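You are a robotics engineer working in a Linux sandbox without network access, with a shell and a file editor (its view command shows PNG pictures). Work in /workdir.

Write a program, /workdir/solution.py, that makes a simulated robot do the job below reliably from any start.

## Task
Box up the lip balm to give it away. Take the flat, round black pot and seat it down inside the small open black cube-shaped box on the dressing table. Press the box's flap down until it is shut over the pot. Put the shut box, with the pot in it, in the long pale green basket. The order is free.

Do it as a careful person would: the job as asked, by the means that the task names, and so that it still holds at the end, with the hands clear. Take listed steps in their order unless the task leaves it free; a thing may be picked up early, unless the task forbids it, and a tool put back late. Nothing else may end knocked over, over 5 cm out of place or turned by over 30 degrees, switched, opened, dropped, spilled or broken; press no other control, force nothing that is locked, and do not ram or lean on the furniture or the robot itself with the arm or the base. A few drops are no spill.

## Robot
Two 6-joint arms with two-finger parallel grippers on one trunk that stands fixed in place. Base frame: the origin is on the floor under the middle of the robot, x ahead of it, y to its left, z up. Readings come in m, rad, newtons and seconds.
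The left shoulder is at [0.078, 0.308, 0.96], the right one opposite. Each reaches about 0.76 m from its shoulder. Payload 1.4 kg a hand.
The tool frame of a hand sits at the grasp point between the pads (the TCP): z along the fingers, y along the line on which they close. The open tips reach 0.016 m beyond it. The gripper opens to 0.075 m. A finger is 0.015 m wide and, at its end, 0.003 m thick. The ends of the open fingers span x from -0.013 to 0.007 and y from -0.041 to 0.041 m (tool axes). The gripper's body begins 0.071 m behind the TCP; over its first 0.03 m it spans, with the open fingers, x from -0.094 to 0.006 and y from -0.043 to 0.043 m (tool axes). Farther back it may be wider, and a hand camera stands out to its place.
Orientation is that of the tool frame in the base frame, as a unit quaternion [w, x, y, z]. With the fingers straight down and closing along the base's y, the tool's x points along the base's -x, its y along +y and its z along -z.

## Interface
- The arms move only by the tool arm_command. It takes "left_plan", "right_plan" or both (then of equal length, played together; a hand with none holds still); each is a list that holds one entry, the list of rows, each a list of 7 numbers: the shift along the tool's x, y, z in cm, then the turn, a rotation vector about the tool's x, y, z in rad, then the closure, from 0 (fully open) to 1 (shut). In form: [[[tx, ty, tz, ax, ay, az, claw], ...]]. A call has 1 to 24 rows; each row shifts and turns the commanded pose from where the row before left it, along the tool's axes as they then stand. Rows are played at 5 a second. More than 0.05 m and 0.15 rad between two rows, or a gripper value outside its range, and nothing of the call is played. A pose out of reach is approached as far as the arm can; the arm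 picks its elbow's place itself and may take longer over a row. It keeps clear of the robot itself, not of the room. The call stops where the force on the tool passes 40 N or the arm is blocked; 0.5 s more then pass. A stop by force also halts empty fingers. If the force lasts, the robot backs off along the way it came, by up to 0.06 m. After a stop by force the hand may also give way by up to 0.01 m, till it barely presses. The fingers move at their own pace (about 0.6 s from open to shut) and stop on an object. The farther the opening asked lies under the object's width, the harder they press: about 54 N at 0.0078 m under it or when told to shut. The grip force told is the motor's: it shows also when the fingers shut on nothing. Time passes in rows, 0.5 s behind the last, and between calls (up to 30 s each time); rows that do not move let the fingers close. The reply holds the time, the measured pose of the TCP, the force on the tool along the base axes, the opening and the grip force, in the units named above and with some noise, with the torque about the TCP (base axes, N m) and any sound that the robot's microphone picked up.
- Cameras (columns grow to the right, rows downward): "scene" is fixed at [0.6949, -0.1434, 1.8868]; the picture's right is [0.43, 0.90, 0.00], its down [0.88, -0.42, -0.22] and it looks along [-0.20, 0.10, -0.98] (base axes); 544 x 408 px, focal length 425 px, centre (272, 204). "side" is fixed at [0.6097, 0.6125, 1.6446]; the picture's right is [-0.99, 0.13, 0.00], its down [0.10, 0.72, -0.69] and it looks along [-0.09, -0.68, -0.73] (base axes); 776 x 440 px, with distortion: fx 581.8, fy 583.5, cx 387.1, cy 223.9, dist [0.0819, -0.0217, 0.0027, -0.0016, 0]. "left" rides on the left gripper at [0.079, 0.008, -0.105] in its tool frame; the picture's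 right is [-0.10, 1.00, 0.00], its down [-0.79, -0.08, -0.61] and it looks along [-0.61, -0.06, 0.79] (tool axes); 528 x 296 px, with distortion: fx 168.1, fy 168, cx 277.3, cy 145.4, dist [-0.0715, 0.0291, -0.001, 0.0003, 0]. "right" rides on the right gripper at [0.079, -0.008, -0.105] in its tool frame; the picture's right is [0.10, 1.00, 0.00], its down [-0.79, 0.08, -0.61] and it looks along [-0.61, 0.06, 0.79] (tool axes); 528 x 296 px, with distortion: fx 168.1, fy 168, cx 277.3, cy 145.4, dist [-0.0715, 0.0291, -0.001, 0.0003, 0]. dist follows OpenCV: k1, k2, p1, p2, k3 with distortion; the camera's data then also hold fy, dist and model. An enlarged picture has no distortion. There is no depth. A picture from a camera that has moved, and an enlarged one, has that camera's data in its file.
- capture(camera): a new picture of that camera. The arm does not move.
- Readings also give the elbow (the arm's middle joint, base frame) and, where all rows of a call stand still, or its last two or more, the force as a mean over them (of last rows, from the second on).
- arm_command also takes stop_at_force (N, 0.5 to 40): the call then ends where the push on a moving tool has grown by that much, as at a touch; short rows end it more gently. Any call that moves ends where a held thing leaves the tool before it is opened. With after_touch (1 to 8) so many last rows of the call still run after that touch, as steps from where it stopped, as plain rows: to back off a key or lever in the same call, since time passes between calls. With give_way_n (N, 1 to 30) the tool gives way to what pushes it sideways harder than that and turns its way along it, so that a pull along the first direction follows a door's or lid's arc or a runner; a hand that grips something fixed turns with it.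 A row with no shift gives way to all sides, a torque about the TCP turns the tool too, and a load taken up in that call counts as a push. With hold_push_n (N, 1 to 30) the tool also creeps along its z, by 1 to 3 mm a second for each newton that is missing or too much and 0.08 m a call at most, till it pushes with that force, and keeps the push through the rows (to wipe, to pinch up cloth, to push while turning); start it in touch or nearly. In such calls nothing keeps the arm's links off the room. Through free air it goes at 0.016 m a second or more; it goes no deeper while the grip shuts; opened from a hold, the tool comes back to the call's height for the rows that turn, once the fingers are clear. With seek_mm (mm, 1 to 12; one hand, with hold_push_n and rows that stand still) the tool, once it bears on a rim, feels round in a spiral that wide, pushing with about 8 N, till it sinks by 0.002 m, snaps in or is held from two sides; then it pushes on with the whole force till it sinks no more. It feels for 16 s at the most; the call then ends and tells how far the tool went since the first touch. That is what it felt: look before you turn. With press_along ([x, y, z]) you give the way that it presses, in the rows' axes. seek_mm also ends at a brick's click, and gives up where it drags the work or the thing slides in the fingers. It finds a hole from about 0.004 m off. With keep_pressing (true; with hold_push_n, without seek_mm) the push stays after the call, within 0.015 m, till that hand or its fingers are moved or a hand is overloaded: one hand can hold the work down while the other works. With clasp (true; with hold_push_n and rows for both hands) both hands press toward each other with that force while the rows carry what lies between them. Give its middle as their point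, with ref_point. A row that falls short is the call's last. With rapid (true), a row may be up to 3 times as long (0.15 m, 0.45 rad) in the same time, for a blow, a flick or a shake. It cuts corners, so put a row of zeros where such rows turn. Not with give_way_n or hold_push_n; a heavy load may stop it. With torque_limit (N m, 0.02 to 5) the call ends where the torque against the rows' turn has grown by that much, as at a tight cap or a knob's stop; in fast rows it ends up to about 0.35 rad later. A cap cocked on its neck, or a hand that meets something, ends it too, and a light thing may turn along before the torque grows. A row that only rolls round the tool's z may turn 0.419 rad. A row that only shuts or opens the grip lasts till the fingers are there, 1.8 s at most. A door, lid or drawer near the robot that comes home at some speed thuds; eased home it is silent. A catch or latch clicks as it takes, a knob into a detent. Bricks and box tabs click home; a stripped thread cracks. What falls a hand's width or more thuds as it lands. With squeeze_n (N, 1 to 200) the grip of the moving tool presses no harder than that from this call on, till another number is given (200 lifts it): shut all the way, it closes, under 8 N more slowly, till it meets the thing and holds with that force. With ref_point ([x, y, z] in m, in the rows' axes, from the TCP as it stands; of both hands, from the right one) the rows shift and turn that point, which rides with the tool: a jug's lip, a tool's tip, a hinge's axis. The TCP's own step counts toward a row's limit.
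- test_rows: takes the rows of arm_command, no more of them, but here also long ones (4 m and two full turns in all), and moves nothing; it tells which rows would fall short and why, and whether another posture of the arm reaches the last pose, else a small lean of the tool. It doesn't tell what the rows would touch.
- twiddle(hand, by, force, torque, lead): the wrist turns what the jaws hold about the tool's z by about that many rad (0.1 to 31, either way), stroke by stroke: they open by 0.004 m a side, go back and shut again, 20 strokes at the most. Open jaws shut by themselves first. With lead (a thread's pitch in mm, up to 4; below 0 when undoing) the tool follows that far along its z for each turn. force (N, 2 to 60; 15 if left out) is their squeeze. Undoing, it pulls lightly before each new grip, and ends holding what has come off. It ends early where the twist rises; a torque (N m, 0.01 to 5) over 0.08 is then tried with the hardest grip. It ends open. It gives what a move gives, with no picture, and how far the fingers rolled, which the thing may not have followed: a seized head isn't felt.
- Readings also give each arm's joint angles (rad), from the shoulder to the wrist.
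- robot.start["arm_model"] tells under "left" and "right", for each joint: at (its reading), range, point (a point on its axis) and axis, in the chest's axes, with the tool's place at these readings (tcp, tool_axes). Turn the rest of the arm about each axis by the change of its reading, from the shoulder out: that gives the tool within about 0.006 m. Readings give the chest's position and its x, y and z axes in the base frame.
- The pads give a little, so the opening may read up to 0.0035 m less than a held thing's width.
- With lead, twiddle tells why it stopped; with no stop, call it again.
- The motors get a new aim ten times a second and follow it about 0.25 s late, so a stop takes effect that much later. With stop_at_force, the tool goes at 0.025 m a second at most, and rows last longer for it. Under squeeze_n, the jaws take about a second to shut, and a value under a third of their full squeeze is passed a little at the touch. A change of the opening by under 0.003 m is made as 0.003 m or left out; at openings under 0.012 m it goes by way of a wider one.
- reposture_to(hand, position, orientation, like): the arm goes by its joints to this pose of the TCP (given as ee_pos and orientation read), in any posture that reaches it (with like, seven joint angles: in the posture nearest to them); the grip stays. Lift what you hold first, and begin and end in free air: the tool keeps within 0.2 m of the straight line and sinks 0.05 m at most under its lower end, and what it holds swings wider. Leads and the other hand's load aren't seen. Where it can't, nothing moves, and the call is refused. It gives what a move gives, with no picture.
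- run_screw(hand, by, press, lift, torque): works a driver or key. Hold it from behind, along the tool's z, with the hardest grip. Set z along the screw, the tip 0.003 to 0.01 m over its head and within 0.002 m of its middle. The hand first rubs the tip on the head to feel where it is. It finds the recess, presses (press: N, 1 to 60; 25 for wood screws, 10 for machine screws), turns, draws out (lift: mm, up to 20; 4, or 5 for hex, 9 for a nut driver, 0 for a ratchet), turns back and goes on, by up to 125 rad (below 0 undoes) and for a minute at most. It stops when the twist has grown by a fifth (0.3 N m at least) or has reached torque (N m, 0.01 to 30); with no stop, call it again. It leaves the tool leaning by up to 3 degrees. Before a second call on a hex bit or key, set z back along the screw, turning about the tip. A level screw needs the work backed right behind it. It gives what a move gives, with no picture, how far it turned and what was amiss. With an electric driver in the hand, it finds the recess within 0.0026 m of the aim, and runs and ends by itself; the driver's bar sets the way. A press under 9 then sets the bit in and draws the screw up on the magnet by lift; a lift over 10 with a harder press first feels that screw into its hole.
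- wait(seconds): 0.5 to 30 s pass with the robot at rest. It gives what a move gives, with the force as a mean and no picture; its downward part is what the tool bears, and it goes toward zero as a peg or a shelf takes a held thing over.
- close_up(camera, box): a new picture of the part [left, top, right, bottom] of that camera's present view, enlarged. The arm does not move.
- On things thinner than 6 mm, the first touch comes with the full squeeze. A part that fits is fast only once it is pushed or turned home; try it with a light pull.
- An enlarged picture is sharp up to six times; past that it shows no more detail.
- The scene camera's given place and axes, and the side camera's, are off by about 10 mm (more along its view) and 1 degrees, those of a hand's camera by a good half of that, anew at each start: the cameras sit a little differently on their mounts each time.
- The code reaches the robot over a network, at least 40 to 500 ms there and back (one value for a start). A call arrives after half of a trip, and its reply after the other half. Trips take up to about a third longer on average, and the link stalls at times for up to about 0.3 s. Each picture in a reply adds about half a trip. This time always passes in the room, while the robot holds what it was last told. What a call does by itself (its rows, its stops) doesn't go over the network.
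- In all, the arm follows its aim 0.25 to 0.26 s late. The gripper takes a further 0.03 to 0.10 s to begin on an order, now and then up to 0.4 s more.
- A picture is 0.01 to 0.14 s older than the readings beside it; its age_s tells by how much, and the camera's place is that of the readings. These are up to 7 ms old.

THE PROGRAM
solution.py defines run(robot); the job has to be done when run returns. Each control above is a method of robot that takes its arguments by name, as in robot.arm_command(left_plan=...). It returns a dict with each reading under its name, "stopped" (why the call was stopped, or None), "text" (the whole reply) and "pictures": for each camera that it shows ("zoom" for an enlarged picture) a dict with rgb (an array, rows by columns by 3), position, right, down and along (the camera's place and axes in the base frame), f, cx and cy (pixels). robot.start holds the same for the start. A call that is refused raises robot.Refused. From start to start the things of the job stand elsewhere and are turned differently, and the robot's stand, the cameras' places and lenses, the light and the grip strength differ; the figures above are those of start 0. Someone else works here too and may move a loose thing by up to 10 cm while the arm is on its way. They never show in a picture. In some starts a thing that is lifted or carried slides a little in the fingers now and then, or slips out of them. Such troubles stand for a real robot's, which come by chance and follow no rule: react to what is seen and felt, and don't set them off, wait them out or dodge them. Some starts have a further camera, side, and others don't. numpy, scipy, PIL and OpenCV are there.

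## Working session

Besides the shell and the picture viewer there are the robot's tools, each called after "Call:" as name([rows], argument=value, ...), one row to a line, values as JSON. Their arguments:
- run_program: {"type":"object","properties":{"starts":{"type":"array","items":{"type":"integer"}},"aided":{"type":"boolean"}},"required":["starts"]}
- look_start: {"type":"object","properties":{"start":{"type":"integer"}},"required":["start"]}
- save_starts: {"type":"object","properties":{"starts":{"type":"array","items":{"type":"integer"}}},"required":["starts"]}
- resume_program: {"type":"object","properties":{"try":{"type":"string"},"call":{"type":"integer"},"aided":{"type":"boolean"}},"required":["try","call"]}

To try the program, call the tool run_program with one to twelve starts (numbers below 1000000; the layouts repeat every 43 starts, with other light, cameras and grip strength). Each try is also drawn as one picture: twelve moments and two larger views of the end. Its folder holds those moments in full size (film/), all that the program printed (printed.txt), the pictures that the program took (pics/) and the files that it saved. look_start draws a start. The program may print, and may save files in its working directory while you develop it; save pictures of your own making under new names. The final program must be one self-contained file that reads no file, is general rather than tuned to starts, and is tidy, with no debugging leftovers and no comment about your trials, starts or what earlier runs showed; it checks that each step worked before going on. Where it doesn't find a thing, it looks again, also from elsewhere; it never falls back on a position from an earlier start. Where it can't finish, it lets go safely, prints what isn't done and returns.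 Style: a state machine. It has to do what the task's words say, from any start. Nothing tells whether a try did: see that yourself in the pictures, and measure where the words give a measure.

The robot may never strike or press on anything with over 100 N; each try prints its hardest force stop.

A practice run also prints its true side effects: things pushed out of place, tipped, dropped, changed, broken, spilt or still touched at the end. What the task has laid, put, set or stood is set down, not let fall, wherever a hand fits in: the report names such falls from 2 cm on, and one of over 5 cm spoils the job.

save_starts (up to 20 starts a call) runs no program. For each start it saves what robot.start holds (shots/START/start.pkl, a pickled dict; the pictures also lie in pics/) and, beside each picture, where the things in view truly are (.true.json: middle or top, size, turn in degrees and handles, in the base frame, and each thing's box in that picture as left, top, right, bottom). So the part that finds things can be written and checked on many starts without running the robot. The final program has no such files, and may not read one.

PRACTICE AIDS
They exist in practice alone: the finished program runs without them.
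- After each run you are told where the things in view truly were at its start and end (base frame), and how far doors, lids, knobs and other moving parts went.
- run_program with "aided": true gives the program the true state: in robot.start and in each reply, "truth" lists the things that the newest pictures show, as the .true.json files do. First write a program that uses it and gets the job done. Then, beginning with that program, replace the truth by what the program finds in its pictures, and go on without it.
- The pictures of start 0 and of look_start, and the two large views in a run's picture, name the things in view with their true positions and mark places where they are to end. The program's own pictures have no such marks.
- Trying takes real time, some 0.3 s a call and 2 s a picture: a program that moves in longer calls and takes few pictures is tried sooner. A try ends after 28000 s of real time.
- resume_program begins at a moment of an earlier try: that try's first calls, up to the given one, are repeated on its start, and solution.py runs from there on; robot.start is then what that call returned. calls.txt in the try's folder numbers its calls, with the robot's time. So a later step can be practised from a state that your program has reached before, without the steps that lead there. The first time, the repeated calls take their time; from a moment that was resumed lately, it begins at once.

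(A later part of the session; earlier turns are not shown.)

Call:
run_program(starts=[3], aided=true)

```text
start 3: the program ran to its end; ended at 11 s after 12 calls; force stops 0; side effects: none; picture: runs/004_start3/film.png
truly, at the start (base frame, m): lip balm pot middle [0.63, 0.2, 0.764], turned -90.0 degrees; lip balm box middle [0.589, 0.0, 0.77], turned -32.0 degrees; lip balm box flap middle [0.603, 0.022, 0.813], turned to 105.0 degrees (shut 0.0, open 170.0); give away basket top [0.636, -0.353, 0.752], turned -97.0 degrees
truly, at the end (base frame, m): lip balm pot middle [0.63, 0.2, 0.764], turned -90.0 degrees; lip balm box middle [0.589, 0.0, 0.77], turned -32.0 degrees; lip balm box flap middle [0.603, 0.022, 0.813], turned to 105.0 degrees (shut 0.0, open 170.0); give away basket top [0.636, -0.353, 0.752], turned -97.0 degrees; give away basket middle [0.636, -0.353, 0.778], turned -97.0 degrees
truly, parts that move: lip balm box flap turns from 0 (shut) to 170 (open) degrees: 105 at the start, 105 to 105 on the way, 105 at the end
its end (1 is at the shoulder); short by 0.26 m and 0.0 rad; no clear posture reaches the last pose from here)', 'truth': [{'name': 'lip balm pot', 'centre': [0.63, 0.2, 0.764], 'size': [0.037, 0.037, 0.023], 'yaw': -90.0, 'tilt': 0, 'foot_top_z': [0.752, 0.775]}, {'name': 'lip balm box', 'centre': [0.589, 0.0, 0.77], 'size': [0.043, 0.043, 0.04], 'yaw': -32.0, 'tilt': 0, 'foot_top_z': [0.75, 0.79]}, {'name': 'lip balm box flap', 'centre': [0.603, 0.022, 0.813], 'handles': [[0.606, 0.027, 0.834]], 'moves': 'turns', 'axis': [-0.85, 0.53, 0.0], 'pivot': [0.6, 0.018, 0.792], 'now': 105.0, 'shut_open': [0.0, 170.0]}, {'name': 'give away basket', 'top': [0.636, -0.353, 0.752], 'size': [0.233, 0.061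], 'yaw': -97.0}, {'name': 'give away basket', 'centre': [0.636, -0.353, 0.778], 'size': [0.255, 0.083, 0.056], 'yaw': -97.0, 'tilt': 0, 'foot_top_z': [0.75, 0.806], 'handles': [[0.651, -0.23, 0.804], [0.621, -0.477, 0.804]]}], 'pictures': {}}
t: 10.1
left_ee_pos: [0.2649, 0.4576, 0.9805]
left_orientation: [-0.004, 0.0, 1.0, 0.002]
left_contact_force: [-0.5, 0.3, 0.2]
left_mean force: [-0.04, 0.04, 0.24]
left_moment: [0.02, -0.05, -0.01]
left_grip_width: 0.0749
left_finger_force: 0.1
left_joint angles: [-0.56, 0.089, 0.0, 1.731, 1.326, 1.58, -0.56]
left_elbow: [0.0969, 0.323, 1.223]
right_ee_pos: [0.372, -0.1532, 1.006]
right_orientation: [0.001, -0.001, 1.0, -0.002]
right_contact_force: [0.5, 0.8, 0.8]
right_mean force: [-0.28, 0.26, 0.79]
right_moment: [-0.04, 0.01, 0.0]
right_grip_width: 0.0
right_finger_force: 45.8
right_joint angles: [0.393, 0.464, 0.0, 1.147, 1.531, 1.574, 0.391]
right_elbow: [0.1881, -0.247, 1.1959]
chest position: [-0.0001, -0.0, 0.96]
chest axes: [[1.0, 0.0, 0.0], [0.0, 1.0, 0.0], [0.0, 0.0, 1.0]]
dict_keys(['stopped', 'text', 't', 'left_ee_pos', 'left_orientation', 'left_contact_force', 'left_mean force', 'left_moment', 'left_grip_width', 'left_finger_force', 'left_joint angles', 'left_elbow', 'right_ee_pos', 'right_orientation', 'right_contact_force', 'right_mean force', 'right_moment', 'right_grip_width', 'right_finger_force', 'right_joint angles', 'right_elbow', 'chest position', 'chest axes', 'truth', 'pictures'])
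taken
dict_keys(['stopped', 'text', 'taken', 'truth', 'pictures'])
scene {'position': array([ 0.5345, -0.0899,  1.9045]), 'right': array([0.8963, 0.4434, 0.    ]), 'down': array([ 0.4403, -0.89  , -0.1185]), 'along': array([-0.0525,  0.1062, -0.993 ]), 'f': 335.2, 'cx': 272.0, 'cy': 204.0, 'age_s': 0.028, 'rgb': (408, 544, 3)}
```

```bash
cd /workdir; ls -R runs/004_start3; cat runs/004_start3/calls.txt; grep -v -E '^(left_|chest|dict_keys)' runs/004_start3/printed.txt | cut -c1-400 | head -90
```

```text
runs/004_start3:
calls.txt
film
film.png
pics
printed.txt
solution.py

runs/004_start3/film:
00_0s.png
01_0s.png
02_5s.png
03_5s.png
04_5s.png
05_5s.png
06_10s.png
07_10s.png
08_10s.png
09_10s.png
10_11s.png
11_11s.png

runs/004_start3/pics:
000_left.json
000_left.png
000_right.json
000_right.png
000_scene.json
000_scene.png
000_side.json
000_side.png
001_zoom.json
001_zoom.png
002_zoom.json
002_zoom.png
003_zoom.json
003_zoom.png
004_zoom.json
004_zoom.png
005_zoom.json
005_zoom.png
010_zoom.json
010_zoom.png
013_scene.json
013_scene.png
1 0.2 s close_up
2 0.6 s close_up
3 1.1 s close_up
4 1.5 s close_up
5 2.1 s close_up
6 4.1 s arm_command
7 5.3 s arm_command
8 7.5 s arm_command
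9 7.8 s close_up
10 8.3 s test_rows
11 10.1 s wait
12 10.4 s capture
/workdir/runs/004_start3 ['Refused', 'start']
6.80 times; it has an f, cx and cy of its own
zoom {'position': array([ 0.5345, -0.0899,  1.9045]), 'right': array([0.8963, 0.4434, 0.    ]), 'down': array([ 0.4403, -0.89  , -0.1185]), 'along': array([-0.0525,  0.1062, -0.993 ]), 'f': 2279.2, 'cx': 95.2, 'cy': 47.6, 'age_s': 0.03, 'rgb': (408, 544, 3)}
6.80 times; it has an f, cx and cy of its own
zoom {'position': array([ 0.5345, -0.0899,  1.9045]), 'right': array([0.8963, 0.4434, 0.    ]), 'down': array([ 0.4403, -0.89  , -0.1185]), 'along': array([-0.0525,  0.1062, -0.993 ]), 'f': 2279.2, 'cx': -149.6, 'cy': 367.2, 'age_s': 0.035, 'rgb': (408, 544, 3)}
7.43 times; it has an f, cx and cy of its own
zoom {'position': array([0.6789, 0.6223, 1.6461]), 'right': array([-0.9606,  0.278 ,  0.    ]), 'down': array([ 0.2071,  0.7155, -0.6672]), 'along': array([-0.1855, -0.6409, -0.7449]), 'f': 4258.1, 'cx': 736.5, 'cy': -229.7, 'age_s': 0.017, 'rgb': (443, 776, 3)}
7.53 times; it has an f, cx and cy of its own
zoom {'position': array([0.6789, 0.6223, 1.6461]), 'right': array([-0.9606,  0.278 ,  0.    ]), 'down': array([ 0.2071,  0.7155, -0.6672]), 'along': array([-0.1855, -0.6409, -0.7449]), 'f': 4316.3, 'cx': 716.5, 'cy': -1012.7, 'age_s': 0.042, 'rgb': (443, 776, 3)}
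1.91 times; it has an f, cx and cy of its own
zoom {'position': array([ 0.2167, -0.1607,  1.1125]), 'right': array([-0.1034,  0.9946, -0.0072]), 'down': array([0.7913, 0.0866, 0.6053]), 'along': array([ 0.6026,  0.0568, -0.796 ]), 'f': 320.7, 'cx': 258.6, 'cy': 128.4, 'age_s': 0.026, 'rgb': (296, 528, 3)}
t: 4.1
right_ee_pos: [0.3714, -0.1532, 1.0059]
right_orientation: [-0.001, 0.001, 1.0, -0.003]
right_contact_force: [-5.3, -0.7, -2.2]
right_moment: [-0.02, -0.02, -0.02]
right_grip_width: 0.0749
right_finger_force: 0.0
right_joint angles: [0.394, 0.464, 0.0, 1.147, 1.534, 1.576, 0.394]
right_elbow: [0.1881, -0.247, 1.1959]
right hand out of reach, approached as far as the arm can: row 5 (row 5: joint 4 at its end (1 is at the shoulder); short by 0.021 m and 0.0 rad)
right joints allow a turn about the tool's z of: [1.571, -2.443]
t: 5.3
right_ee_pos: [0.3715, -0.1532, 1.0059]
right_orientation: [-0.001, 0.001, 1.0, -0.003]
right_contact_force: [-5.1, -1.5, -2.3]
right_mean force: [-4.57, -1.58, -2.33]
right_moment: [0.0, 0.0, -0.08]
right_grip_width: 0.0749
right_finger_force: 0.1
right_joint angles: [0.393, 0.464, 0.0, 1.147, 1.534, 1.576, 0.394]
right_elbow: [0.1881, -0.247, 1.1959]
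right joints allow a turn about the tool's z of: [1.571, -2.443]
t: 7.5
right_ee_pos: [0.372, -0.1532, 1.006]
right_orientation: [0.001, -0.001, 1.0, -0.002]
right_contact_force: [0.6, 0.5, 0.3]
right_mean force: [-0.85, 0.1, 0.08]
right_moment: [-0.02, 0.05, -0.03]
right_grip_width: 0.0
right_finger_force: 46.3
right_joint angles: [0.393, 0.464, 0.0, 1.147, 1.531, 1.574, 0.391]
right_elbow: [0.1881, -0.247, 1.1959]
right joints allow a turn about the tool's z of: [1.571, -2.443]
1.91 times; it has an f, cx and cy of its own
zoom {'position': array([ 0.2931, -0.1602,  1.1109]), 'right': array([-0.0996,  0.9951, -0.0043]), 'down': array([0.7859, 0.0814, 0.613 ]), 'along': array([ 0.6103,  0.0577, -0.7901]), 'f': 320.7, 'cx': 258.6, 'cy': 128.4, 'age_s': 0.032, 'rgb': (296, 528, 3)}
{'stopped': None, 'text': 'right hand would fall short: row 1 (row 1: joint 4 at its end (1 is at the shoulder); short by 0.26 m and 0.0 rad; no clear posture reaches the last pose from here)', 'right hand would fall short': 'row 1 (row 1: joint 4 at its end (1 is at the shoulder); short by 0.26 m and 0.0 rad; no clear posture reaches the last pose from here)', 'truth': [{'name': 'lip balm pot', '
t: 10.1
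right_ee_pos: [0.372, -0.1532, 1.006]
right_orientation: [0.001, -0.001, 1.0, -0.002]
right_contact_force: [0.5, 0.8, 0.8]
right_mean force: [-0.28, 0.26, 0.79]
right_moment: [-0.04, 0.01, 0.0]
right_grip_width: 0.0
right_finger_force: 45.8
right_joint angles: [0.393, 0.464, 0.0, 1.147, 1.531, 1.574, 0.391]
right_elbow: [0.1881, -0.247, 1.1959]
taken
scene {'position': array([ 0.5345, -0.0899,  1.9045]), 'right': array([0.8963, 0.4434, 0.    ]), 'down': array([ 0.4403, -0.89  , -0.1185]), 'along': array([-0.0525,  0.1062, -0.993 ]), 'f': 335.2, 'cx': 272.0, 'cy': 204.0, 'age_s': 0.028, 'rgb': (408, 544, 3)}
```

```bash
cd /workdir; cat > m.py <<'E'
import sys
from PIL import Image, ImageDraw
# m.py out ncols files...
out=sys.argv[1]; n=int(sys.argv[2]); fs=sys.argv[3:]
ims=[]
import os
g=float(os.environ.get('G',1)); sc=float(os.environ.get('S',1))
for f in fs:
    im=Image.open(f).convert('RGB')
    if g!=1: im=im.point(lambda v:int(255*(v/255)**g))
    if sc!=1: im=im.resize((int(im.width*sc),int(im.height*sc)),Image.LANCZOS)
    ImageDraw.Draw(im).text((3,3),'/'.join(f.split('/')[-3::2]),fill=(255,255,0)); ims.append(im)
w=max(i.width for i in ims);h=max(i.height for i in ims)
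M=Image.new('RGB',(w*n,h*((len(ims)+n-1)//n)))
for i,im in enumerate(ims): M.paste(im,(w*(i%n),h*(i//n)))
M.save(out)
E
G=0.7 python3 m.py v/a.png 2 runs/004_start3/pics/*zoom.png
```

```text
(no output)
```

View /workdir/v/a.png

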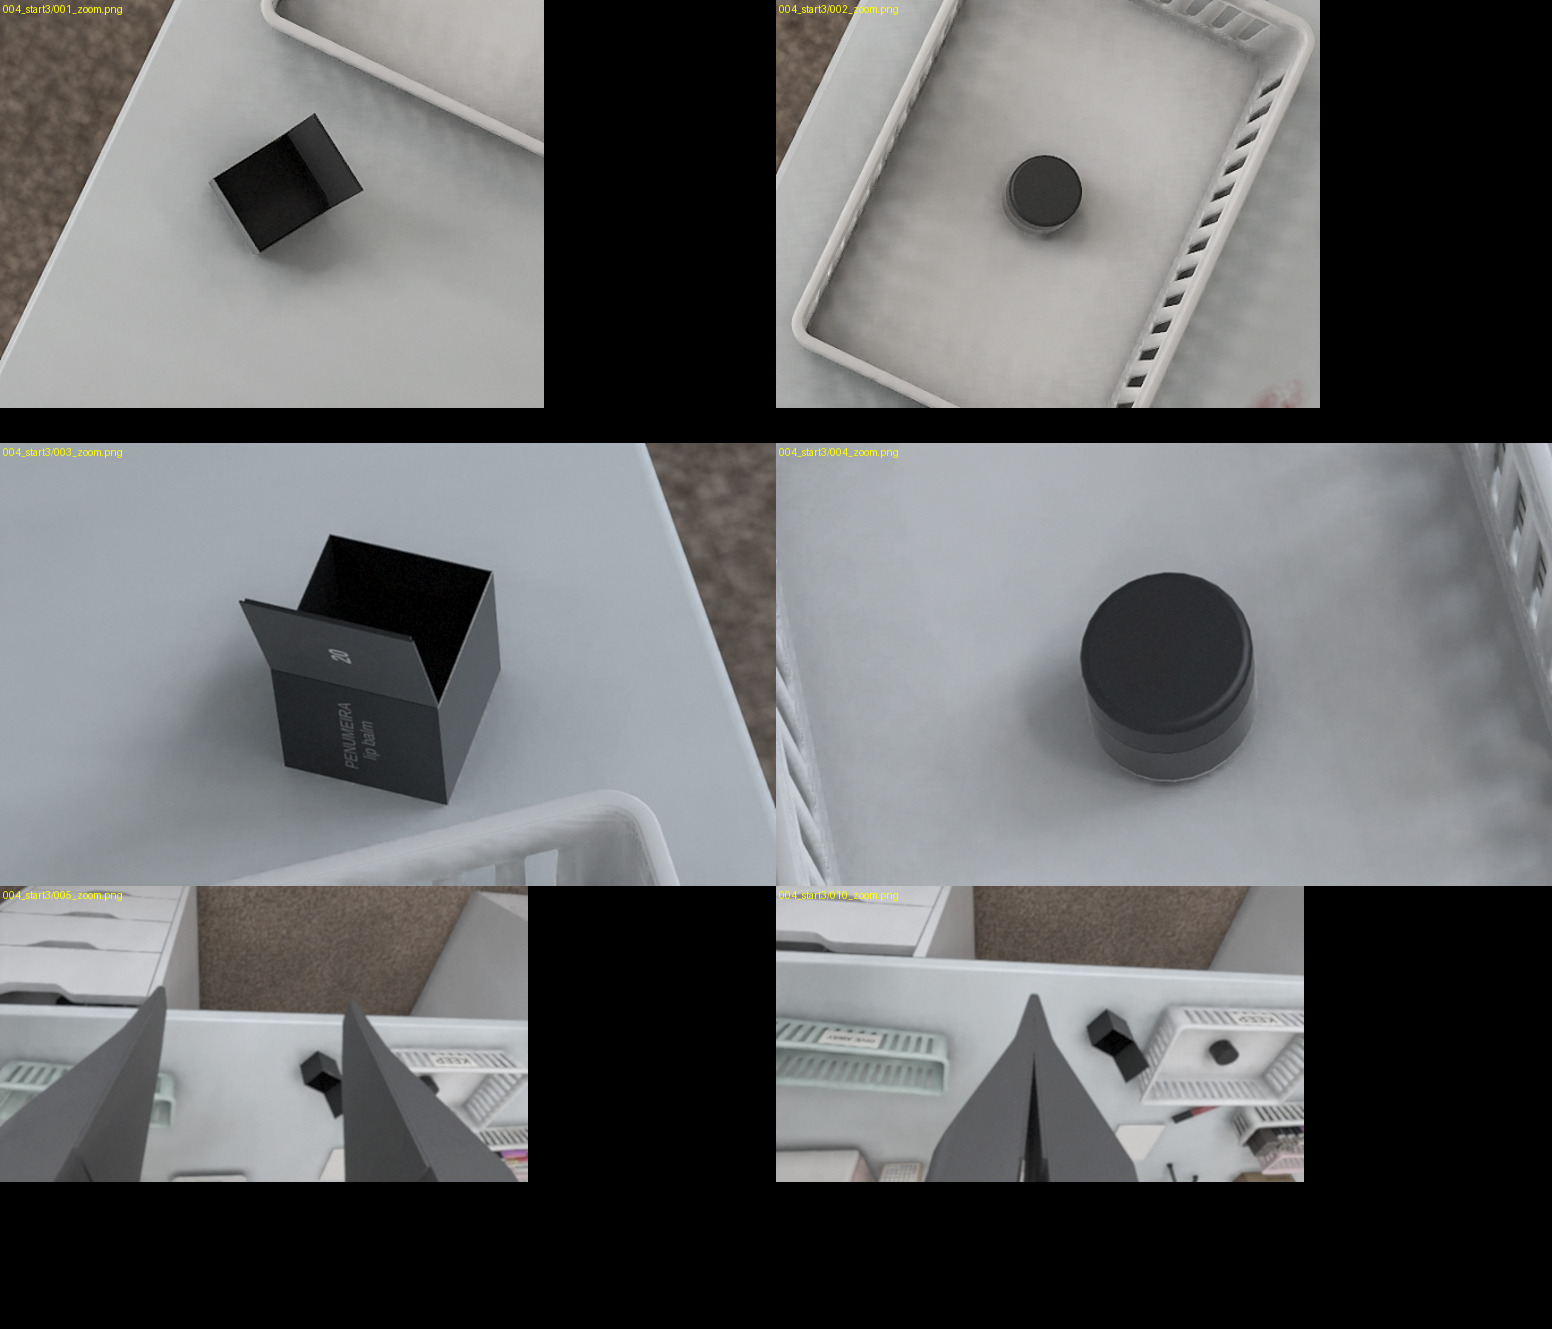

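```bash
cd /workdir; cat > lib0.py <<'E'
import numpy as np, time, os, pickle
from scipy.spatial.transform import Rotation as Rot
np.set_printoptions(precision=4,suppress=True,linewidth=200)
def rotm(axis,a): return Rot.from_rotvec(np.array(axis,float)*a).as_matrix()
def toolR(yaw,pitch,roll=0):
    yaw,pitch,roll=np.radians([yaw,pitch,roll])
    return rotm([0,0,1],yaw)@rotm([0,1,0],-pitch)@np.diag([-1.,1,-1])@rotm([0,0,1],roll)
def proj(p,X):
    d=np.array(X)-p['position']; z=d@p['along']
    return p['cx']+p['f']*(d@p['right'])/z, p['cy']+p['f']*(d@p['down'])/z
def pose(r,h):
    q=r[h+'_orientation']; return np.array(r[h+'_ee_pos']),Rot.from_quat([q[1],q[2],q[3],q[0]]).as_matrix()
def rows_to(p0,R0,p1,R1,claw,step=0.03,astep=0.13):
    rv=Rot.from_matrix(R0.T@R1).as_rotvec()
    n=int(max(1,np.ceil(np.linalg.norm(p1-p0)/step),np.ceil(np.linalg.norm(rv)/astep)))
    out=[];R=R0
    for i in range(n):
        out.append([*map(float,R.T@(p1-p0)/n*100),*map(float,rv/n),claw]); R=R@Rot.from_rotvec(rv/n).as_matrix()
    return out
class B:
    def __init__(s,robot): s.robot=robot; s.r=robot.start; s.claw={'left':0,'right':0}; s.log=[]
    def cmd(s,h,rows,**k):
        for i in range(0,len(rows),24):
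            s.r=s.robot.arm_command(**{h+'_plan':[rows[i:i+24]]},**k)
            ex=[l for l in s.r['text'].split('\n') if not l.startswith(('t:','left_','right_','chest')) and 'joints allow' not in l]
            if ex: print('   !',ex)
            if s.r['stopped']: print('STOP',s.r['stopped']); break
        return s.r
    def go(s,h,p,R,step=0.03,**k):
        p=np.array(p,float);p0,R0=pose(s.r,h); s.cmd(h,rows_to(p0,R0,p,R,s.claw[h],step),**k)
        p1,R1=pose(s.r,h); print('go',h,p,'err mm',(p1-p)*1000,'rot deg',np.degrees(Rot.from_matrix(R1@R.T).as_rotvec()).round(1),'F',s.r[h+'_contact_force'],'q',s.r[h+'_joint angles'])
    def rel(s,h,d,n=1,**k):
        p0,R0=pose(s.r,h); s.cmd(h,[[*map(float,R0.T@np.array(d)*100/n),0,0,0,s.claw[h]]]*n,**k)
        p1,R1=pose(s.r,h); print('rel',h,np.array(d)*1000,'moved',(p1-p0)*1000,'at',p1,'F',s.r[h+'_contact_force'])
    def grip(s,h,c,n=4,**k):
        s.claw[h]=c; p0,R0=pose(s.r,h); s.cmd(h,[[0,0,0,0,0,0,c]]*n,**k); p1,R1=pose(s.r,h)
        print('grip',h,c,'w',s.r[h+'_grip_width'],'f',s.r[h+'_finger_force'],'moved',(p1-p0)*1000,'F',s.r[h+'_contact_force'])
    def zoom(s,cam,X,size):
        p=s.robot.start['pictures'][cam]; u,v=proj(p,X); hh=size*p['f']/((np.array(X)-p['position'])@p['along'])/2
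        H,W=p['rgb'].shape[:2]; hw=hh*W/H
        r=s.robot.close_up(camera=cam,box=[int(max(0,u-hw)),int(max(0,v-hh)),int(min(W,u+hw)),int(min(H,v+hh))]); s.log.append((cam,r,s.r)); return r
    def cap(s,cam):
        r=s.robot.capture(camera=cam); s.log.append((cam,r,s.r)); return r
    def cu(s,cam,box):
        r=s.robot.close_up(camera=cam,box=box); s.log.append((cam,r,s.r)); return r
    def save(s): pickle.dump((s.robot.start,s.log),open('log.pkl','wb'))
E
cat lib0.py > solution.py; cat >> solution.py <<'E'
def run(robot):
    b=B(robot); h='right'
    P=np.array([0.55,-0.2,0.92])
    b.go(h,P,toolR(10,45))
    for i in range(3): b.rel(h,[0,0,0])
    for d in ([.001,0,0],[-.001,0,0],[0,.001,0],[0,-.001,0],[0,0,.001],[0,0,-.001]):
        for i in range(8): b.rel(h,d)
    for d in ([.01,0,0],[-.01,0,0],[0,.01,0],[0,-.01,0],[0,0,.01],[0,0,-.01]):
        for i in range(2): b.rel(h,d,2)
    b.grip(h,0.3); b.grip(h,0.0)
    P=np.array([0.62,-0.2,0.95])
    for yaw,pitch,roll in((0,90,0),(0,90,90),(0,90,45),(0,90,-90)):
        b.go(h,P,toolR(yaw,pitch,roll))
        p,R=pose(b.r,h)
        b.zoom('scene',p+R@[-.02,0,-.07],0.24); b.zoom('side',p+R@[-.02,0,-.07],0.24)
        b.zoom('scene',p+R@[-.01,0,-.02],0.12)
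    b.grip(h,1)
    b.go(h,P,toolR(0,90,0)); p,R=pose(b.r,h)
    b.zoom('scene',p+R@[-.02,0,-.07],0.24); b.zoom('side',p+R@[-.02,0,-.07],0.24); b.zoom('scene',p+R@[-.01,0,-.02],0.12)
    b.go(h,[0.72,-0.15,0.86],toolR(10,75,0))
    for i in range(8):
        b.rel(h,[0,0,-.01],2,stop_at_force=10)
        if b.r['stopped']: break
    p,R=pose(b.r,h); print('cam',p+R@[.079,-.008,-.105])
    b.zoom('side',p+R@[0,0,-.07],0.3)
    b.rel(h,[0,0,.05],2)
    b.save()
E
```

```text
(no output)
```

Call:
run_program(starts=[3], aided=true)

```text
start 3: the program ran to its end; ended at 109 s after 97 calls; force stops 0; side effects: none; picture: runs/005_start3/film.png
truly, at the start (base frame, m): lip balm pot middle [0.63, 0.2, 0.764], turned -90.0 degrees; lip balm box middle [0.589, 0.0, 0.77], turned -32.0 degrees; lip balm box flap middle [0.603, 0.022, 0.813], turned to 105.0 degrees (shut 0.0, open 170.0); give away basket top [0.636, -0.353, 0.752], turned -97.0 degrees
truly, at the end (base frame, m): lip balm pot middle [0.63, 0.2, 0.764], turned -90.0 degrees; lip balm box middle [0.589, 0.0, 0.77], turned -32.0 degrees; lip balm box flap middle [0.603, 0.022, 0.813], turned to 105.0 degrees (shut 0.0, open 170.0); give away basket top [0.636, -0.353, 0.752], turned -97.0 degrees; give away basket middle [0.636, -0.353, 0.778], turned -97.0 degrees; parcel scale tare button middle [0.979, -0.23, 0.769], slid to -0.0 (shut 0.0, open 0.002); balm pot lid middle [0.63, 0.2, 0.774], turned -90.0 degrees; keep basket middle [0.63, 0.2, 0.778], turned -90.0 degrees; parcel scale middle [1.065, -0.175, 0.759], turned -90.0 degrees; desk calendar middle [1.02, -0.355, 0.785], turned -90.0 degrees; swatch tile middle [0.935, 0.143, 0.753], turned 0.0 degrees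; right unit top drawer middle [0.755, -0.44, 0.612], slid to 0.0 (shut 0.0, open 0.4); round liquid lipstick wand cap middle [0.81, 0.232, 0.758], turned -139.0 degrees; round liquid lipstick middle [0.796, 0.248, 0.758], turned -139.0 degrees; cooler door middle [0.937, -0.515, 0.88], turned to 0.0 degrees (shut 0.0, open 115.0)
truly, parts that move: lip balm box flap turns from 0 (shut) to 170 (open) degrees: 105 at the start, 105 to 105 on the way, 105 at the end; right unit top drawer slides from 0 (shut) to 400 (open) mm: 0 at the start, 0 to 0 on the way, 0 at the end; parcel scale tare button slides from 0 (shut) to 2 (open) mm: -0 at the start, -0 to -0 on the way, -0 at the end; cooler door turns from 0 (shut) to 115 (open) degrees: 0 at the start, 0 to 0 on the way, 0 at the end
5] at [ 0.5479 -0.2003  0.9309] F [-0.1, 0.0, -2.1]
rel right [  0.   0. -10.] moved [2.6 0.8 1. ] at [ 0.5505 -0.1995  0.9319] F [1.7, 0.6, 1.5]
rel right [  0.   0. -10.] moved [-0.1 -0.4 -5.2] at [ 0.5504 -0.1999  0.9267] F [-2.9, 0.2, 2.2]
grip right 0.3 w 0.053 f 0.0 moved [-0.2  0.1 -0.8] F [-0.9, 0.4, 1.4]
grip right 0.0 w 0.0749 f 0.1 moved [-0.2  0.5 -0.5] F [-1.5, -0.2, 1.2]
go right [ 0.62 -0.2   0.95] err mm [ 0.7 -0.9 -1.4] rot deg [0.5 0.3 0.3] F [-3.2, -1.9, 3.2] q [0.243, 0.576, 0.0, 2.073, -1.073, 1.808, 0.01]
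go right [ 0.62 -0.2   0.95] err mm [0.  1.4 0.7] rot deg [-0.6 -0.3 -0.1] F [-1.3, -0.6, 0.0] q [0.145, 0.693, 0.0, 2.122, -1.251, 1.719, 1.559]
go right [ 0.62 -0.2   0.95] err mm [ -2.1  -2.  -13.3] rot deg [0.5 1.  0.1] F [-2.7, -0.4, -1.8] q [0.166, 0.621, 0.0, 2.124, -1.155, 1.735, 0.796]
go right [ 0.62 -0.2   0.95] err mm [0.1 0.  9. ] rot deg [-0.1 -0.3 -0.2] F [-2.7, -1.4, 1.9] q [0.351, 0.717, 0.0, 2.018, -1.169, 1.925, -1.574]
grip right 1 w 0.0 f 46.3 moved [0.1 0.1 1. ] F [-1.3, -0.7, 1.8]
go right [ 0.62 -0.2   0.95] err mm [ 1.7  2.1 -7.3] rot deg [-0.8  0.5 -0.2] F [2.2, 0.7, -1.0] q [0.255, 0.599, 0.0, 2.065, -1.084, 1.827, -0.012]
go right [ 0.72 -0.15  0.86] err mm [-1.4  2.5 12.9] rot deg [ 0.5 -1.1  0.4] F [-8.1, -2.1, 0.9] q [0.241, 0.981, 0.0, 1.389, -0.559, 1.627, 0.019]
rel right [  0.   0. -10.] moved [ -0.7  -0.7 -12.2] at [ 0.7179 -0.1482  0.8607] F [-6.9, -0.7, 2.9]
rel right [  0.   0. -10.] moved [ -0.6  -0.2 -10.9] at [ 0.7173 -0.1484  0.8498] F [-5.4, -0.5, 2.1]
rel right [  0.   0. -10.] moved [ 0.9  0.1 -8.5] at [ 0.7182 -0.1483  0.8413] F [-4.4, -0.6, 2.2]
rel right [  0.   0. -10.] moved [ -0.7   0.  -12.5] at [ 0.7175 -0.1483  0.8288] F [-7.1, -1.5, 2.3]
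rel right [  0.   0. -10.] moved [ 0.8 -0.2 -9.3] at [ 0.7183 -0.1485  0.8195] F [-5.2, -0.9, 2.4]
rel right [  0.   0. -10.] moved [ 0.7  0.7 -8.8] at [ 0.719  -0.1478  0.8107] F [-8.5, -1.6, 5.4]
   ! ["stopped in row 2 (right hand): the force on the tool changed by as much as was asked; the commanded pose now lies on the row's line, as far along as the tool got"]
STOP stopped in row 2 (right hand): the force on the tool changed by as much as was asked; the commanded pose now lies on the row's line, as far along as the tool got
rel right [  0.   0. -10.] moved [2.7 1.1 3. ] at [ 0.7217 -0.1467  0.8137] F [3.5, 1.5, 0.6]
cam [ 0.6045 -0.1762  0.7615]
rel right [ 0.  0. 50.] moved [-0.7 -1.1 42.1] at [ 0.721  -0.1478  0.8558] F [4.5, 0.7, -3.5]
```

```bash
cd /workdir; R=$(ls -d runs/*|tail -1); cat $R/printed.txt | cut -c1-250; ls $R/pics | grep png | tr '\n' ' '
```

```text
go right [ 0.55 -0.2   0.92] err mm [-1.2  0.1  6.4] rot deg [ 0.2 -0.6 -0.4] F [-3.0, 0.9, 2.1] q [0.209, 0.382, 0.0, 1.747, 0.218, 1.599, 0.03]
rel right [0 0 0] moved [-0.1 -0.1  0. ] at [ 0.5487 -0.2     0.9264] F [-1.3, 0.2, 1.7]
rel right [0 0 0] moved [0. 0. 0.] at [ 0.5487 -0.2     0.9264] F [-0.7, 0.5, 1.8]
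rel right [0 0 0] moved [ 0.  -0.1 -0.1] at [ 0.5487 -0.2001  0.9263] F [-0.4, 0.6, 1.3]
rel right [1. 0. 0.] moved [-0.2 -0.1 -2.8] at [ 0.5485 -0.2002  0.9235] F [-2.6, -0.5, 0.2]
rel right [1. 0. 0.] moved [ 0.  -0.3 -1.2] at [ 0.5485 -0.2005  0.9223] F [-4.0, -1.2, 0.4]
rel right [1. 0. 0.] moved [ 0.7  0.4 -0.6] at [ 0.5492 -0.2001  0.9217] F [-5.0, -0.5, 1.5]
rel right [1. 0. 0.] moved [ 1.4  0.3 -0.7] at [ 0.5506 -0.1998  0.921 ] F [-3.5, 0.1, -0.2]
rel right [1. 0. 0.] moved [ 0.9  0.1 -0.1] at [ 0.5515 -0.1997  0.9209] F [-4.9, -0.4, -0.5]
rel right [1. 0. 0.] moved [1.4 0.  0.3] at [ 0.5529 -0.1997  0.9212] F [-4.8, 0.1, -0.3]
rel right [1. 0. 0.] moved [1.3 0.2 0.5] at [ 0.5542 -0.1995  0.9217] F [-4.7, 0.3, 0.4]
rel right [1. 0. 0.] moved [ 2.7 -0.4  1.1] at [ 0.5569 -0.1999  0.9228] F [-4.6, -0.3, -0.3]
rel right [-1.  0.  0.] moved [-0.1  0.   0.1] at [ 0.5568 -0.1999  0.9229] F [-2.8, 0.1, 0.5]
rel right [-1.  0.  0.] moved [-0.1  0.2  0. ] at [ 0.5567 -0.1997  0.9229] F [0.1, 0.5, 0.2]
rel right [-1.  0.  0.] moved [-0.1 -0.1 -0.1] at [ 0.5566 -0.1998  0.9228] F [1.5, 1.0, 0.3]
rel right [-1.  0.  0.] moved [-1.2 -0.1 -1.6] at [ 0.5554 -0.1999  0.9212] F [3.2, 1.0, 0.4]
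rel right [-1.  0.  0.] moved [-2.4  0.1 -3.2] at [ 0.553  -0.1998  0.918 ] F [4.9, 1.0, 0.6]
rel right [-1.  0.  0.] moved [-0.1 -0.1 -0.2] at [ 0.5529 -0.1999  0.9178] F [3.3, 0.6, -0.7]
rel right [-1.  0.  0.] moved [-2.2 -0.2 -2.6] at [ 0.5507 -0.2001  0.9152] F [3.3, 1.1, -0.3]
rel right [-1.  0.  0.] moved [ 0.  -0.1  0. ] at [ 0.5507 -0.2002  0.9152] F [4.0, 0.4, -0.2]
rel right [0. 1. 0.] moved [-0.1  0.5  0. ] at [ 0.5506 -0.1997  0.9152] F [3.8, 0.0, 0.0]
rel right [0. 1. 0.] moved [-0.4  0.8  0. ] at [ 0.5502 -0.1989  0.9152] F [3.9, 1.2, -1.1]
rel right [0. 1. 0.] moved [-0.1  0.9  0.1] at [ 0.5501 -0.198   0.9153] F [3.1, 0.2, 0.0]
rel right [0. 1. 0.] moved [0. 0. 0.] at [ 0.5501 -0.198   0.9153] F [3.0, 0.3, -0.6]
rel right [0. 1. 0.] moved [-0.5  1.6  0. ] at [ 0.5496 -0.1964  0.9153] F [2.8, -0.7, 0.0]
rel right [0. 1. 0.] moved [-0.1  1.   0.2] at [ 0.5495 -0.1954  0.9155] F [3.0, -0.4, -0.1]
rel right [0. 1. 0.] moved [-0.3  1.4 -0.2] at [ 0.5492 -0.194   0.9153] F [3.1, 0.3, -0.8]
rel right [0. 1. 0.] moved [0.  0.2 0. ] at [ 0.5492 -0.1938  0.9153] F [1.1, -0.4, 0.7]
rel right [ 0. -1.  0.] moved [ 0.  -0.2  0.1] at [ 0.5492 -0.194   0.9154] F [1.8, -1.0, -1.5]
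rel right [ 0. -1.  0.] moved [ 0.  -0.1  0.1] at [ 0.5492 -0.1941  0.9155] F [4.4, -0.1, -0.6]
rel right [ 0. -1.  0.] moved [ 0.3 -0.7  0. ] at [ 0.5495 -0.1948  0.9155] F [3.5, 0.3, -0.4]
rel right [ 0. -1.  0.] moved [ 0.1 -1.1  0. ] at [ 0.5496 -0.1959  0.9155] F [2.5, 0.5, -0.1]
rel right [ 0. -1.  0.] moved [ 0.  -0.3  0.1] at [ 0.5496 -0.1962  0.9156] F [2.5, 1.0, 0.0]
rel right [ 0. -1.  0.] moved [ 0.2 -0.5 -0.1] at [ 0.5498 -0.1967  0.9155] F [4.5, 1.0, -0.9]
rel right [ 0. -1.  0.] moved [-0.1 -0.9  0.1] at [ 0.5497 -0.1976  0.9156] F [3.1, 2.2, -0.9]
rel right [ 0. -1.  0.] moved [ 0.2 -0.9  0.1] at [ 0.5499 -0.1985  0.9157] F [4.7, 1.3, -0.2]
rel right [0. 0. 1.] moved [-0.1 -0.1  0. ] at [ 0.5498 -0.1986  0.9157] F [3.8, 0.7, 0.4]
rel right [0. 0. 1.] moved [ 0.4 -0.5  0.9] at [ 0.5502 -0.1991  0.9166] F [4.3, 0.4, -1.2]
rel right [0. 0. 1.] moved [0.1 0.  0.8] at [ 0.5503 -0.1991  0.9174] F [2.5, 0.9, -1.4]
rel right [0. 0. 1.] moved [-0.3 -0.2  0.4] at [ 0.55   -0.1993  0.9178] F [1.4, 1.1, -2.6]
rel right [0. 0. 1.] moved [-0.7  0.  -0.1] at [ 0.5493 -0.1993  0.9177] F [0.5, 0.5, -3.2]
rel right [0. 0. 1.] moved [-0.1 -0.1 -0.2] at [ 0.5492 -0.1994  0.9175] F [0.2, 0.2, -2.0]
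rel right [0. 0. 1.] moved [-0.7  0.   0.7] at [ 0.5485 -0.1994  0.9182] F [-2.6, -0.5, -3.0]
rel right [0. 0. 1.] moved [-0.6 -0.4  0.7] at [ 0.5479 -0.1998  0.9189] F [0.7, 0.5, -2.0]
rel right [ 0.  0. -1.] moved [0.1 0.  0. ] at [ 0.548  -0.1998  0.9189] F [2.6, 1.3, -1.9]
rel right [ 0.  0. -1.] moved [0.1 0.1 0.1] at [ 0.5481 -0.1997  0.919 ] F [-0.8, 0.2, -1.2]
rel right [ 0.  0. -1.] moved [ 0.  -0.2  0.2] at [ 0.5481 -0.1999  0.9192] F [3.0, 0.9, -0.6]
rel right [ 0.  0. -1.] moved [ 0.   0.1 -0.1] at [ 0.5481 -0.1998  0.9191] F [0.9, 0.1, -0.5]
rel right [ 0.  0. -1.] moved [0.2 0.1 0.1] at [ 0.5483 -0.1997  0.9192] F [-0.3, 0.1, 0.0]
rel right [ 0.  0. -1.] moved [0.5 0.1 0.4] at [ 0.5488 -0.1996  0.9196] F [0.8, 0.8, -0.1]
rel right [ 0.  0. -1.] moved [ 0.5 -0.2  0.4] at [ 0.5493 -0.1998  0.92  ] F [2.5, 0.9, -1.1]
rel right [ 0.  0. -1.] moved [ 0.   0.  -0.8] at [ 0.5493 -0.1998  0.9192] F [1.9, 0.7, 0.6]
rel right [10.  0.  0.] moved [9.  0.9 3.6] at [ 0.5583 -0.1989  0.9228] F [-4.6, -0.4, -0.3]
rel right [10.  0.  0.] moved [10.5  0.1 -0.5] at [ 0.5688 -0.1988  0.9223] F [-6.6, -1.3, 0.2]
rel right [-10.   0.   0.] moved [-8.8 -0.5 -8.9] at [ 0.56   -0.1993  0.9134] F [6.9, 0.6, 0.1]
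rel right [-10.   0.   0.] moved [-9.6 -2.   1.5] at [ 0.5504 -0.2013  0.9149] F [8.9, 2.0, 0.2]
rel right [ 0. 10.  0.] moved [-1.8  9.3 -0.5] at [ 0.5486 -0.192   0.9144] F [3.3, -0.4, 0.5]
rel right [ 0. 10.  0.] moved [-0.8 10.   2.2] at [ 0.5478 -0.182   0.9166] F [-6.6, -1.7, -1.7]
rel right [  0. -10.   0.] moved [ 1.7 -6.9  0. ] at [ 0.5495 -0.1889  0.9166] F [1.7, 1.2, -0.4]
rel right [  0. -10.   0.] moved [  0.  -10.6  -2.4] at [ 0.5495 -0.1995  0.9142] F [4.8, 1.7, -0.7]
rel right [ 0.  0. 10.] moved [-2.3 -0.6  5.2] at [ 0.5472 -0.2001  0.9194] F [0.2, 0.8, -2.9]
rel right [ 0.  0. 10.] moved [ 0.7 -0.2 11.5] at [ 0.5479 -0.2003  0.9309] F [-0.1, 0.0, -2.1]
rel right [  0.   0. -10.] moved [2.6 0.8 1. ] at [ 0.5505 -0.1995  0.9319] F [1.7, 0.6, 1.5]
rel right [  0.   0. -10.] moved [-0.1 -0.4 -5.2] at [ 0.5504 -0.1999  0.9267] F [-2.9, 0.2, 2.2]
grip right 0.3 w 0.053 f 0.0 moved [-0.2  0.1 -0.8] F [-0.9, 0.4, 1.4]
grip right 0.0 w 0.0749 f 0.1 moved [-0.2  0.5 -0.5] F [-1.5, -0.2, 1.2]
go right [ 0.62 -0.2   0.95] err mm [ 0.7 -0.9 -1.4] rot deg [0.5 0.3 0.3] F [-3.2, -1.9, 3.2] q [0.243, 0.576, 0.0, 2.073, -1.073, 1.808, 0.01]
go right [ 0.62 -0.2   0.95] err mm [0.  1.4 0.7] rot deg [-0.6 -0.3 -0.1] F [-1.3, -0.6, 0.0] q [0.145, 0.693, 0.0, 2.122, -1.251, 1.719, 1.559]
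go right [ 0.62 -0.2   0.95] err mm [ -2.1  -2.  -13.3] rot deg [0.5 1.  0.1] F [-2.7, -0.4, -1.8] q [0.166, 0.621, 0.0, 2.124, -1.155, 1.735, 0.796]
go right [ 0.62 -0.2   0.95] err mm [0.1 0.  9. ] rot deg [-0.1 -0.3 -0.2] F [-2.7, -1.4, 1.9] q [0.351, 0.717, 0.0, 2.018, -1.169, 1.925, -1.574]
grip right 1 w 0.0 f 46.3 moved [0.1 0.1 1. ] F [-1.3, -0.7, 1.8]
go right [ 0.62 -0.2   0.95] err mm [ 1.7  2.1 -7.3] rot deg [-0.8  0.5 -0.2] F [2.2, 0.7, -1.0] q [0.255, 0.599, 0.0, 2.065, -1.084, 1.827, -0.012]
go right [ 0.72 -0.15  0.86] err mm [-1.4  2.5 12.9] rot deg [ 0.5 -1.1  0.4] F [-8.1, -2.1, 0.9] q [0.241, 0.981, 0.0, 1.389, -0.559, 1.627, 0.019]
rel right [  0.   0. -10.] moved [ -0.7  -0.7 -12.2] at [ 0.7179 -0.1482  0.8607] F [-6.9, -0.7, 2.9]
rel right [  0.   0. -10.] moved [ -0.6  -0.2 -10.9] at [ 0.7173 -0.1484  0.8498] F [-5.4, -0.5, 2.1]
rel right [  0.   0. -10.] moved [ 0.9  0.1 -8.5] at [ 0.7182 -0.1483  0.8413] F [-4.4, -0.6, 2.2]
rel right [  0.   0. -10.] moved [ -0.7   0.  -12.5] at [ 0.7175 -0.1483  0.8288] F [-7.1, -1.5, 2.3]
rel right [  0.   0. -10.] moved [ 0.8 -0.2 -9.3] at [ 0.7183 -0.1485  0.8195] F [-5.2, -0.9, 2.4]
rel right [  0.   0. -10.] moved [ 0.7  0.7 -8.8] at [ 0.719  -0.1478  0.8107] F [-8.5, -1.6, 5.4]
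   ! ["stopped in row 2 (right hand): the force on the tool changed by as much as was asked; the commanded pose now lies on the row's line, as far along as the tool got"]
STOP stopped in row 2 (right hand): the force on the tool changed by as much as was asked; the commanded pose now lies on the row's line, as far along as the tool got
rel right [  0.   0. -10.] moved [2.7 1.1 3. ] at [ 0.7217 -0.1467  0.8137] F [3.5, 1.5, 0.6]
cam [ 0.6045 -0.1762  0.7615]
rel right [ 0.  0. 50.] moved [-0.7 -1.1 42.1] at [ 0.721  -0.1478  0.8558] F [4.5, 0.7, -3.5]
000_left.png 000_right.png 000_scene.png 000_side.png 082_zoom.png 083_zoom.png 084_zoom.png 086_zoom.png 088_zoom.png 089_zoom.png 091_zoom.png 092_zoom.png 093_zoom.png 096_zoom.png 097_zoom.png 098_zoom.png 102_zoom.png 103_zoom.png 104_zoom.png 115_zoom.png 
```

```bash
cd /workdir; R=runs/005_start3/pics; G=0.6 python3 m.py v/a.png 3 $R/082_zoom.png $R/084_zoom.png $R/086_zoom.png $R/089_zoom.png $R/091_zoom.png $R/093_zoom.png $R/096_zoom.png $R/098_zoom.png $R/104_zoom.png;  G=0.6 python3 m.py v/b.png 2 $R/083_zoom.png $R/088_zoom.png $R/092_zoom.png $R/097_zoom.png $R/103_zoom.png $R/115_zoom.png
```

```text
(no output)
```

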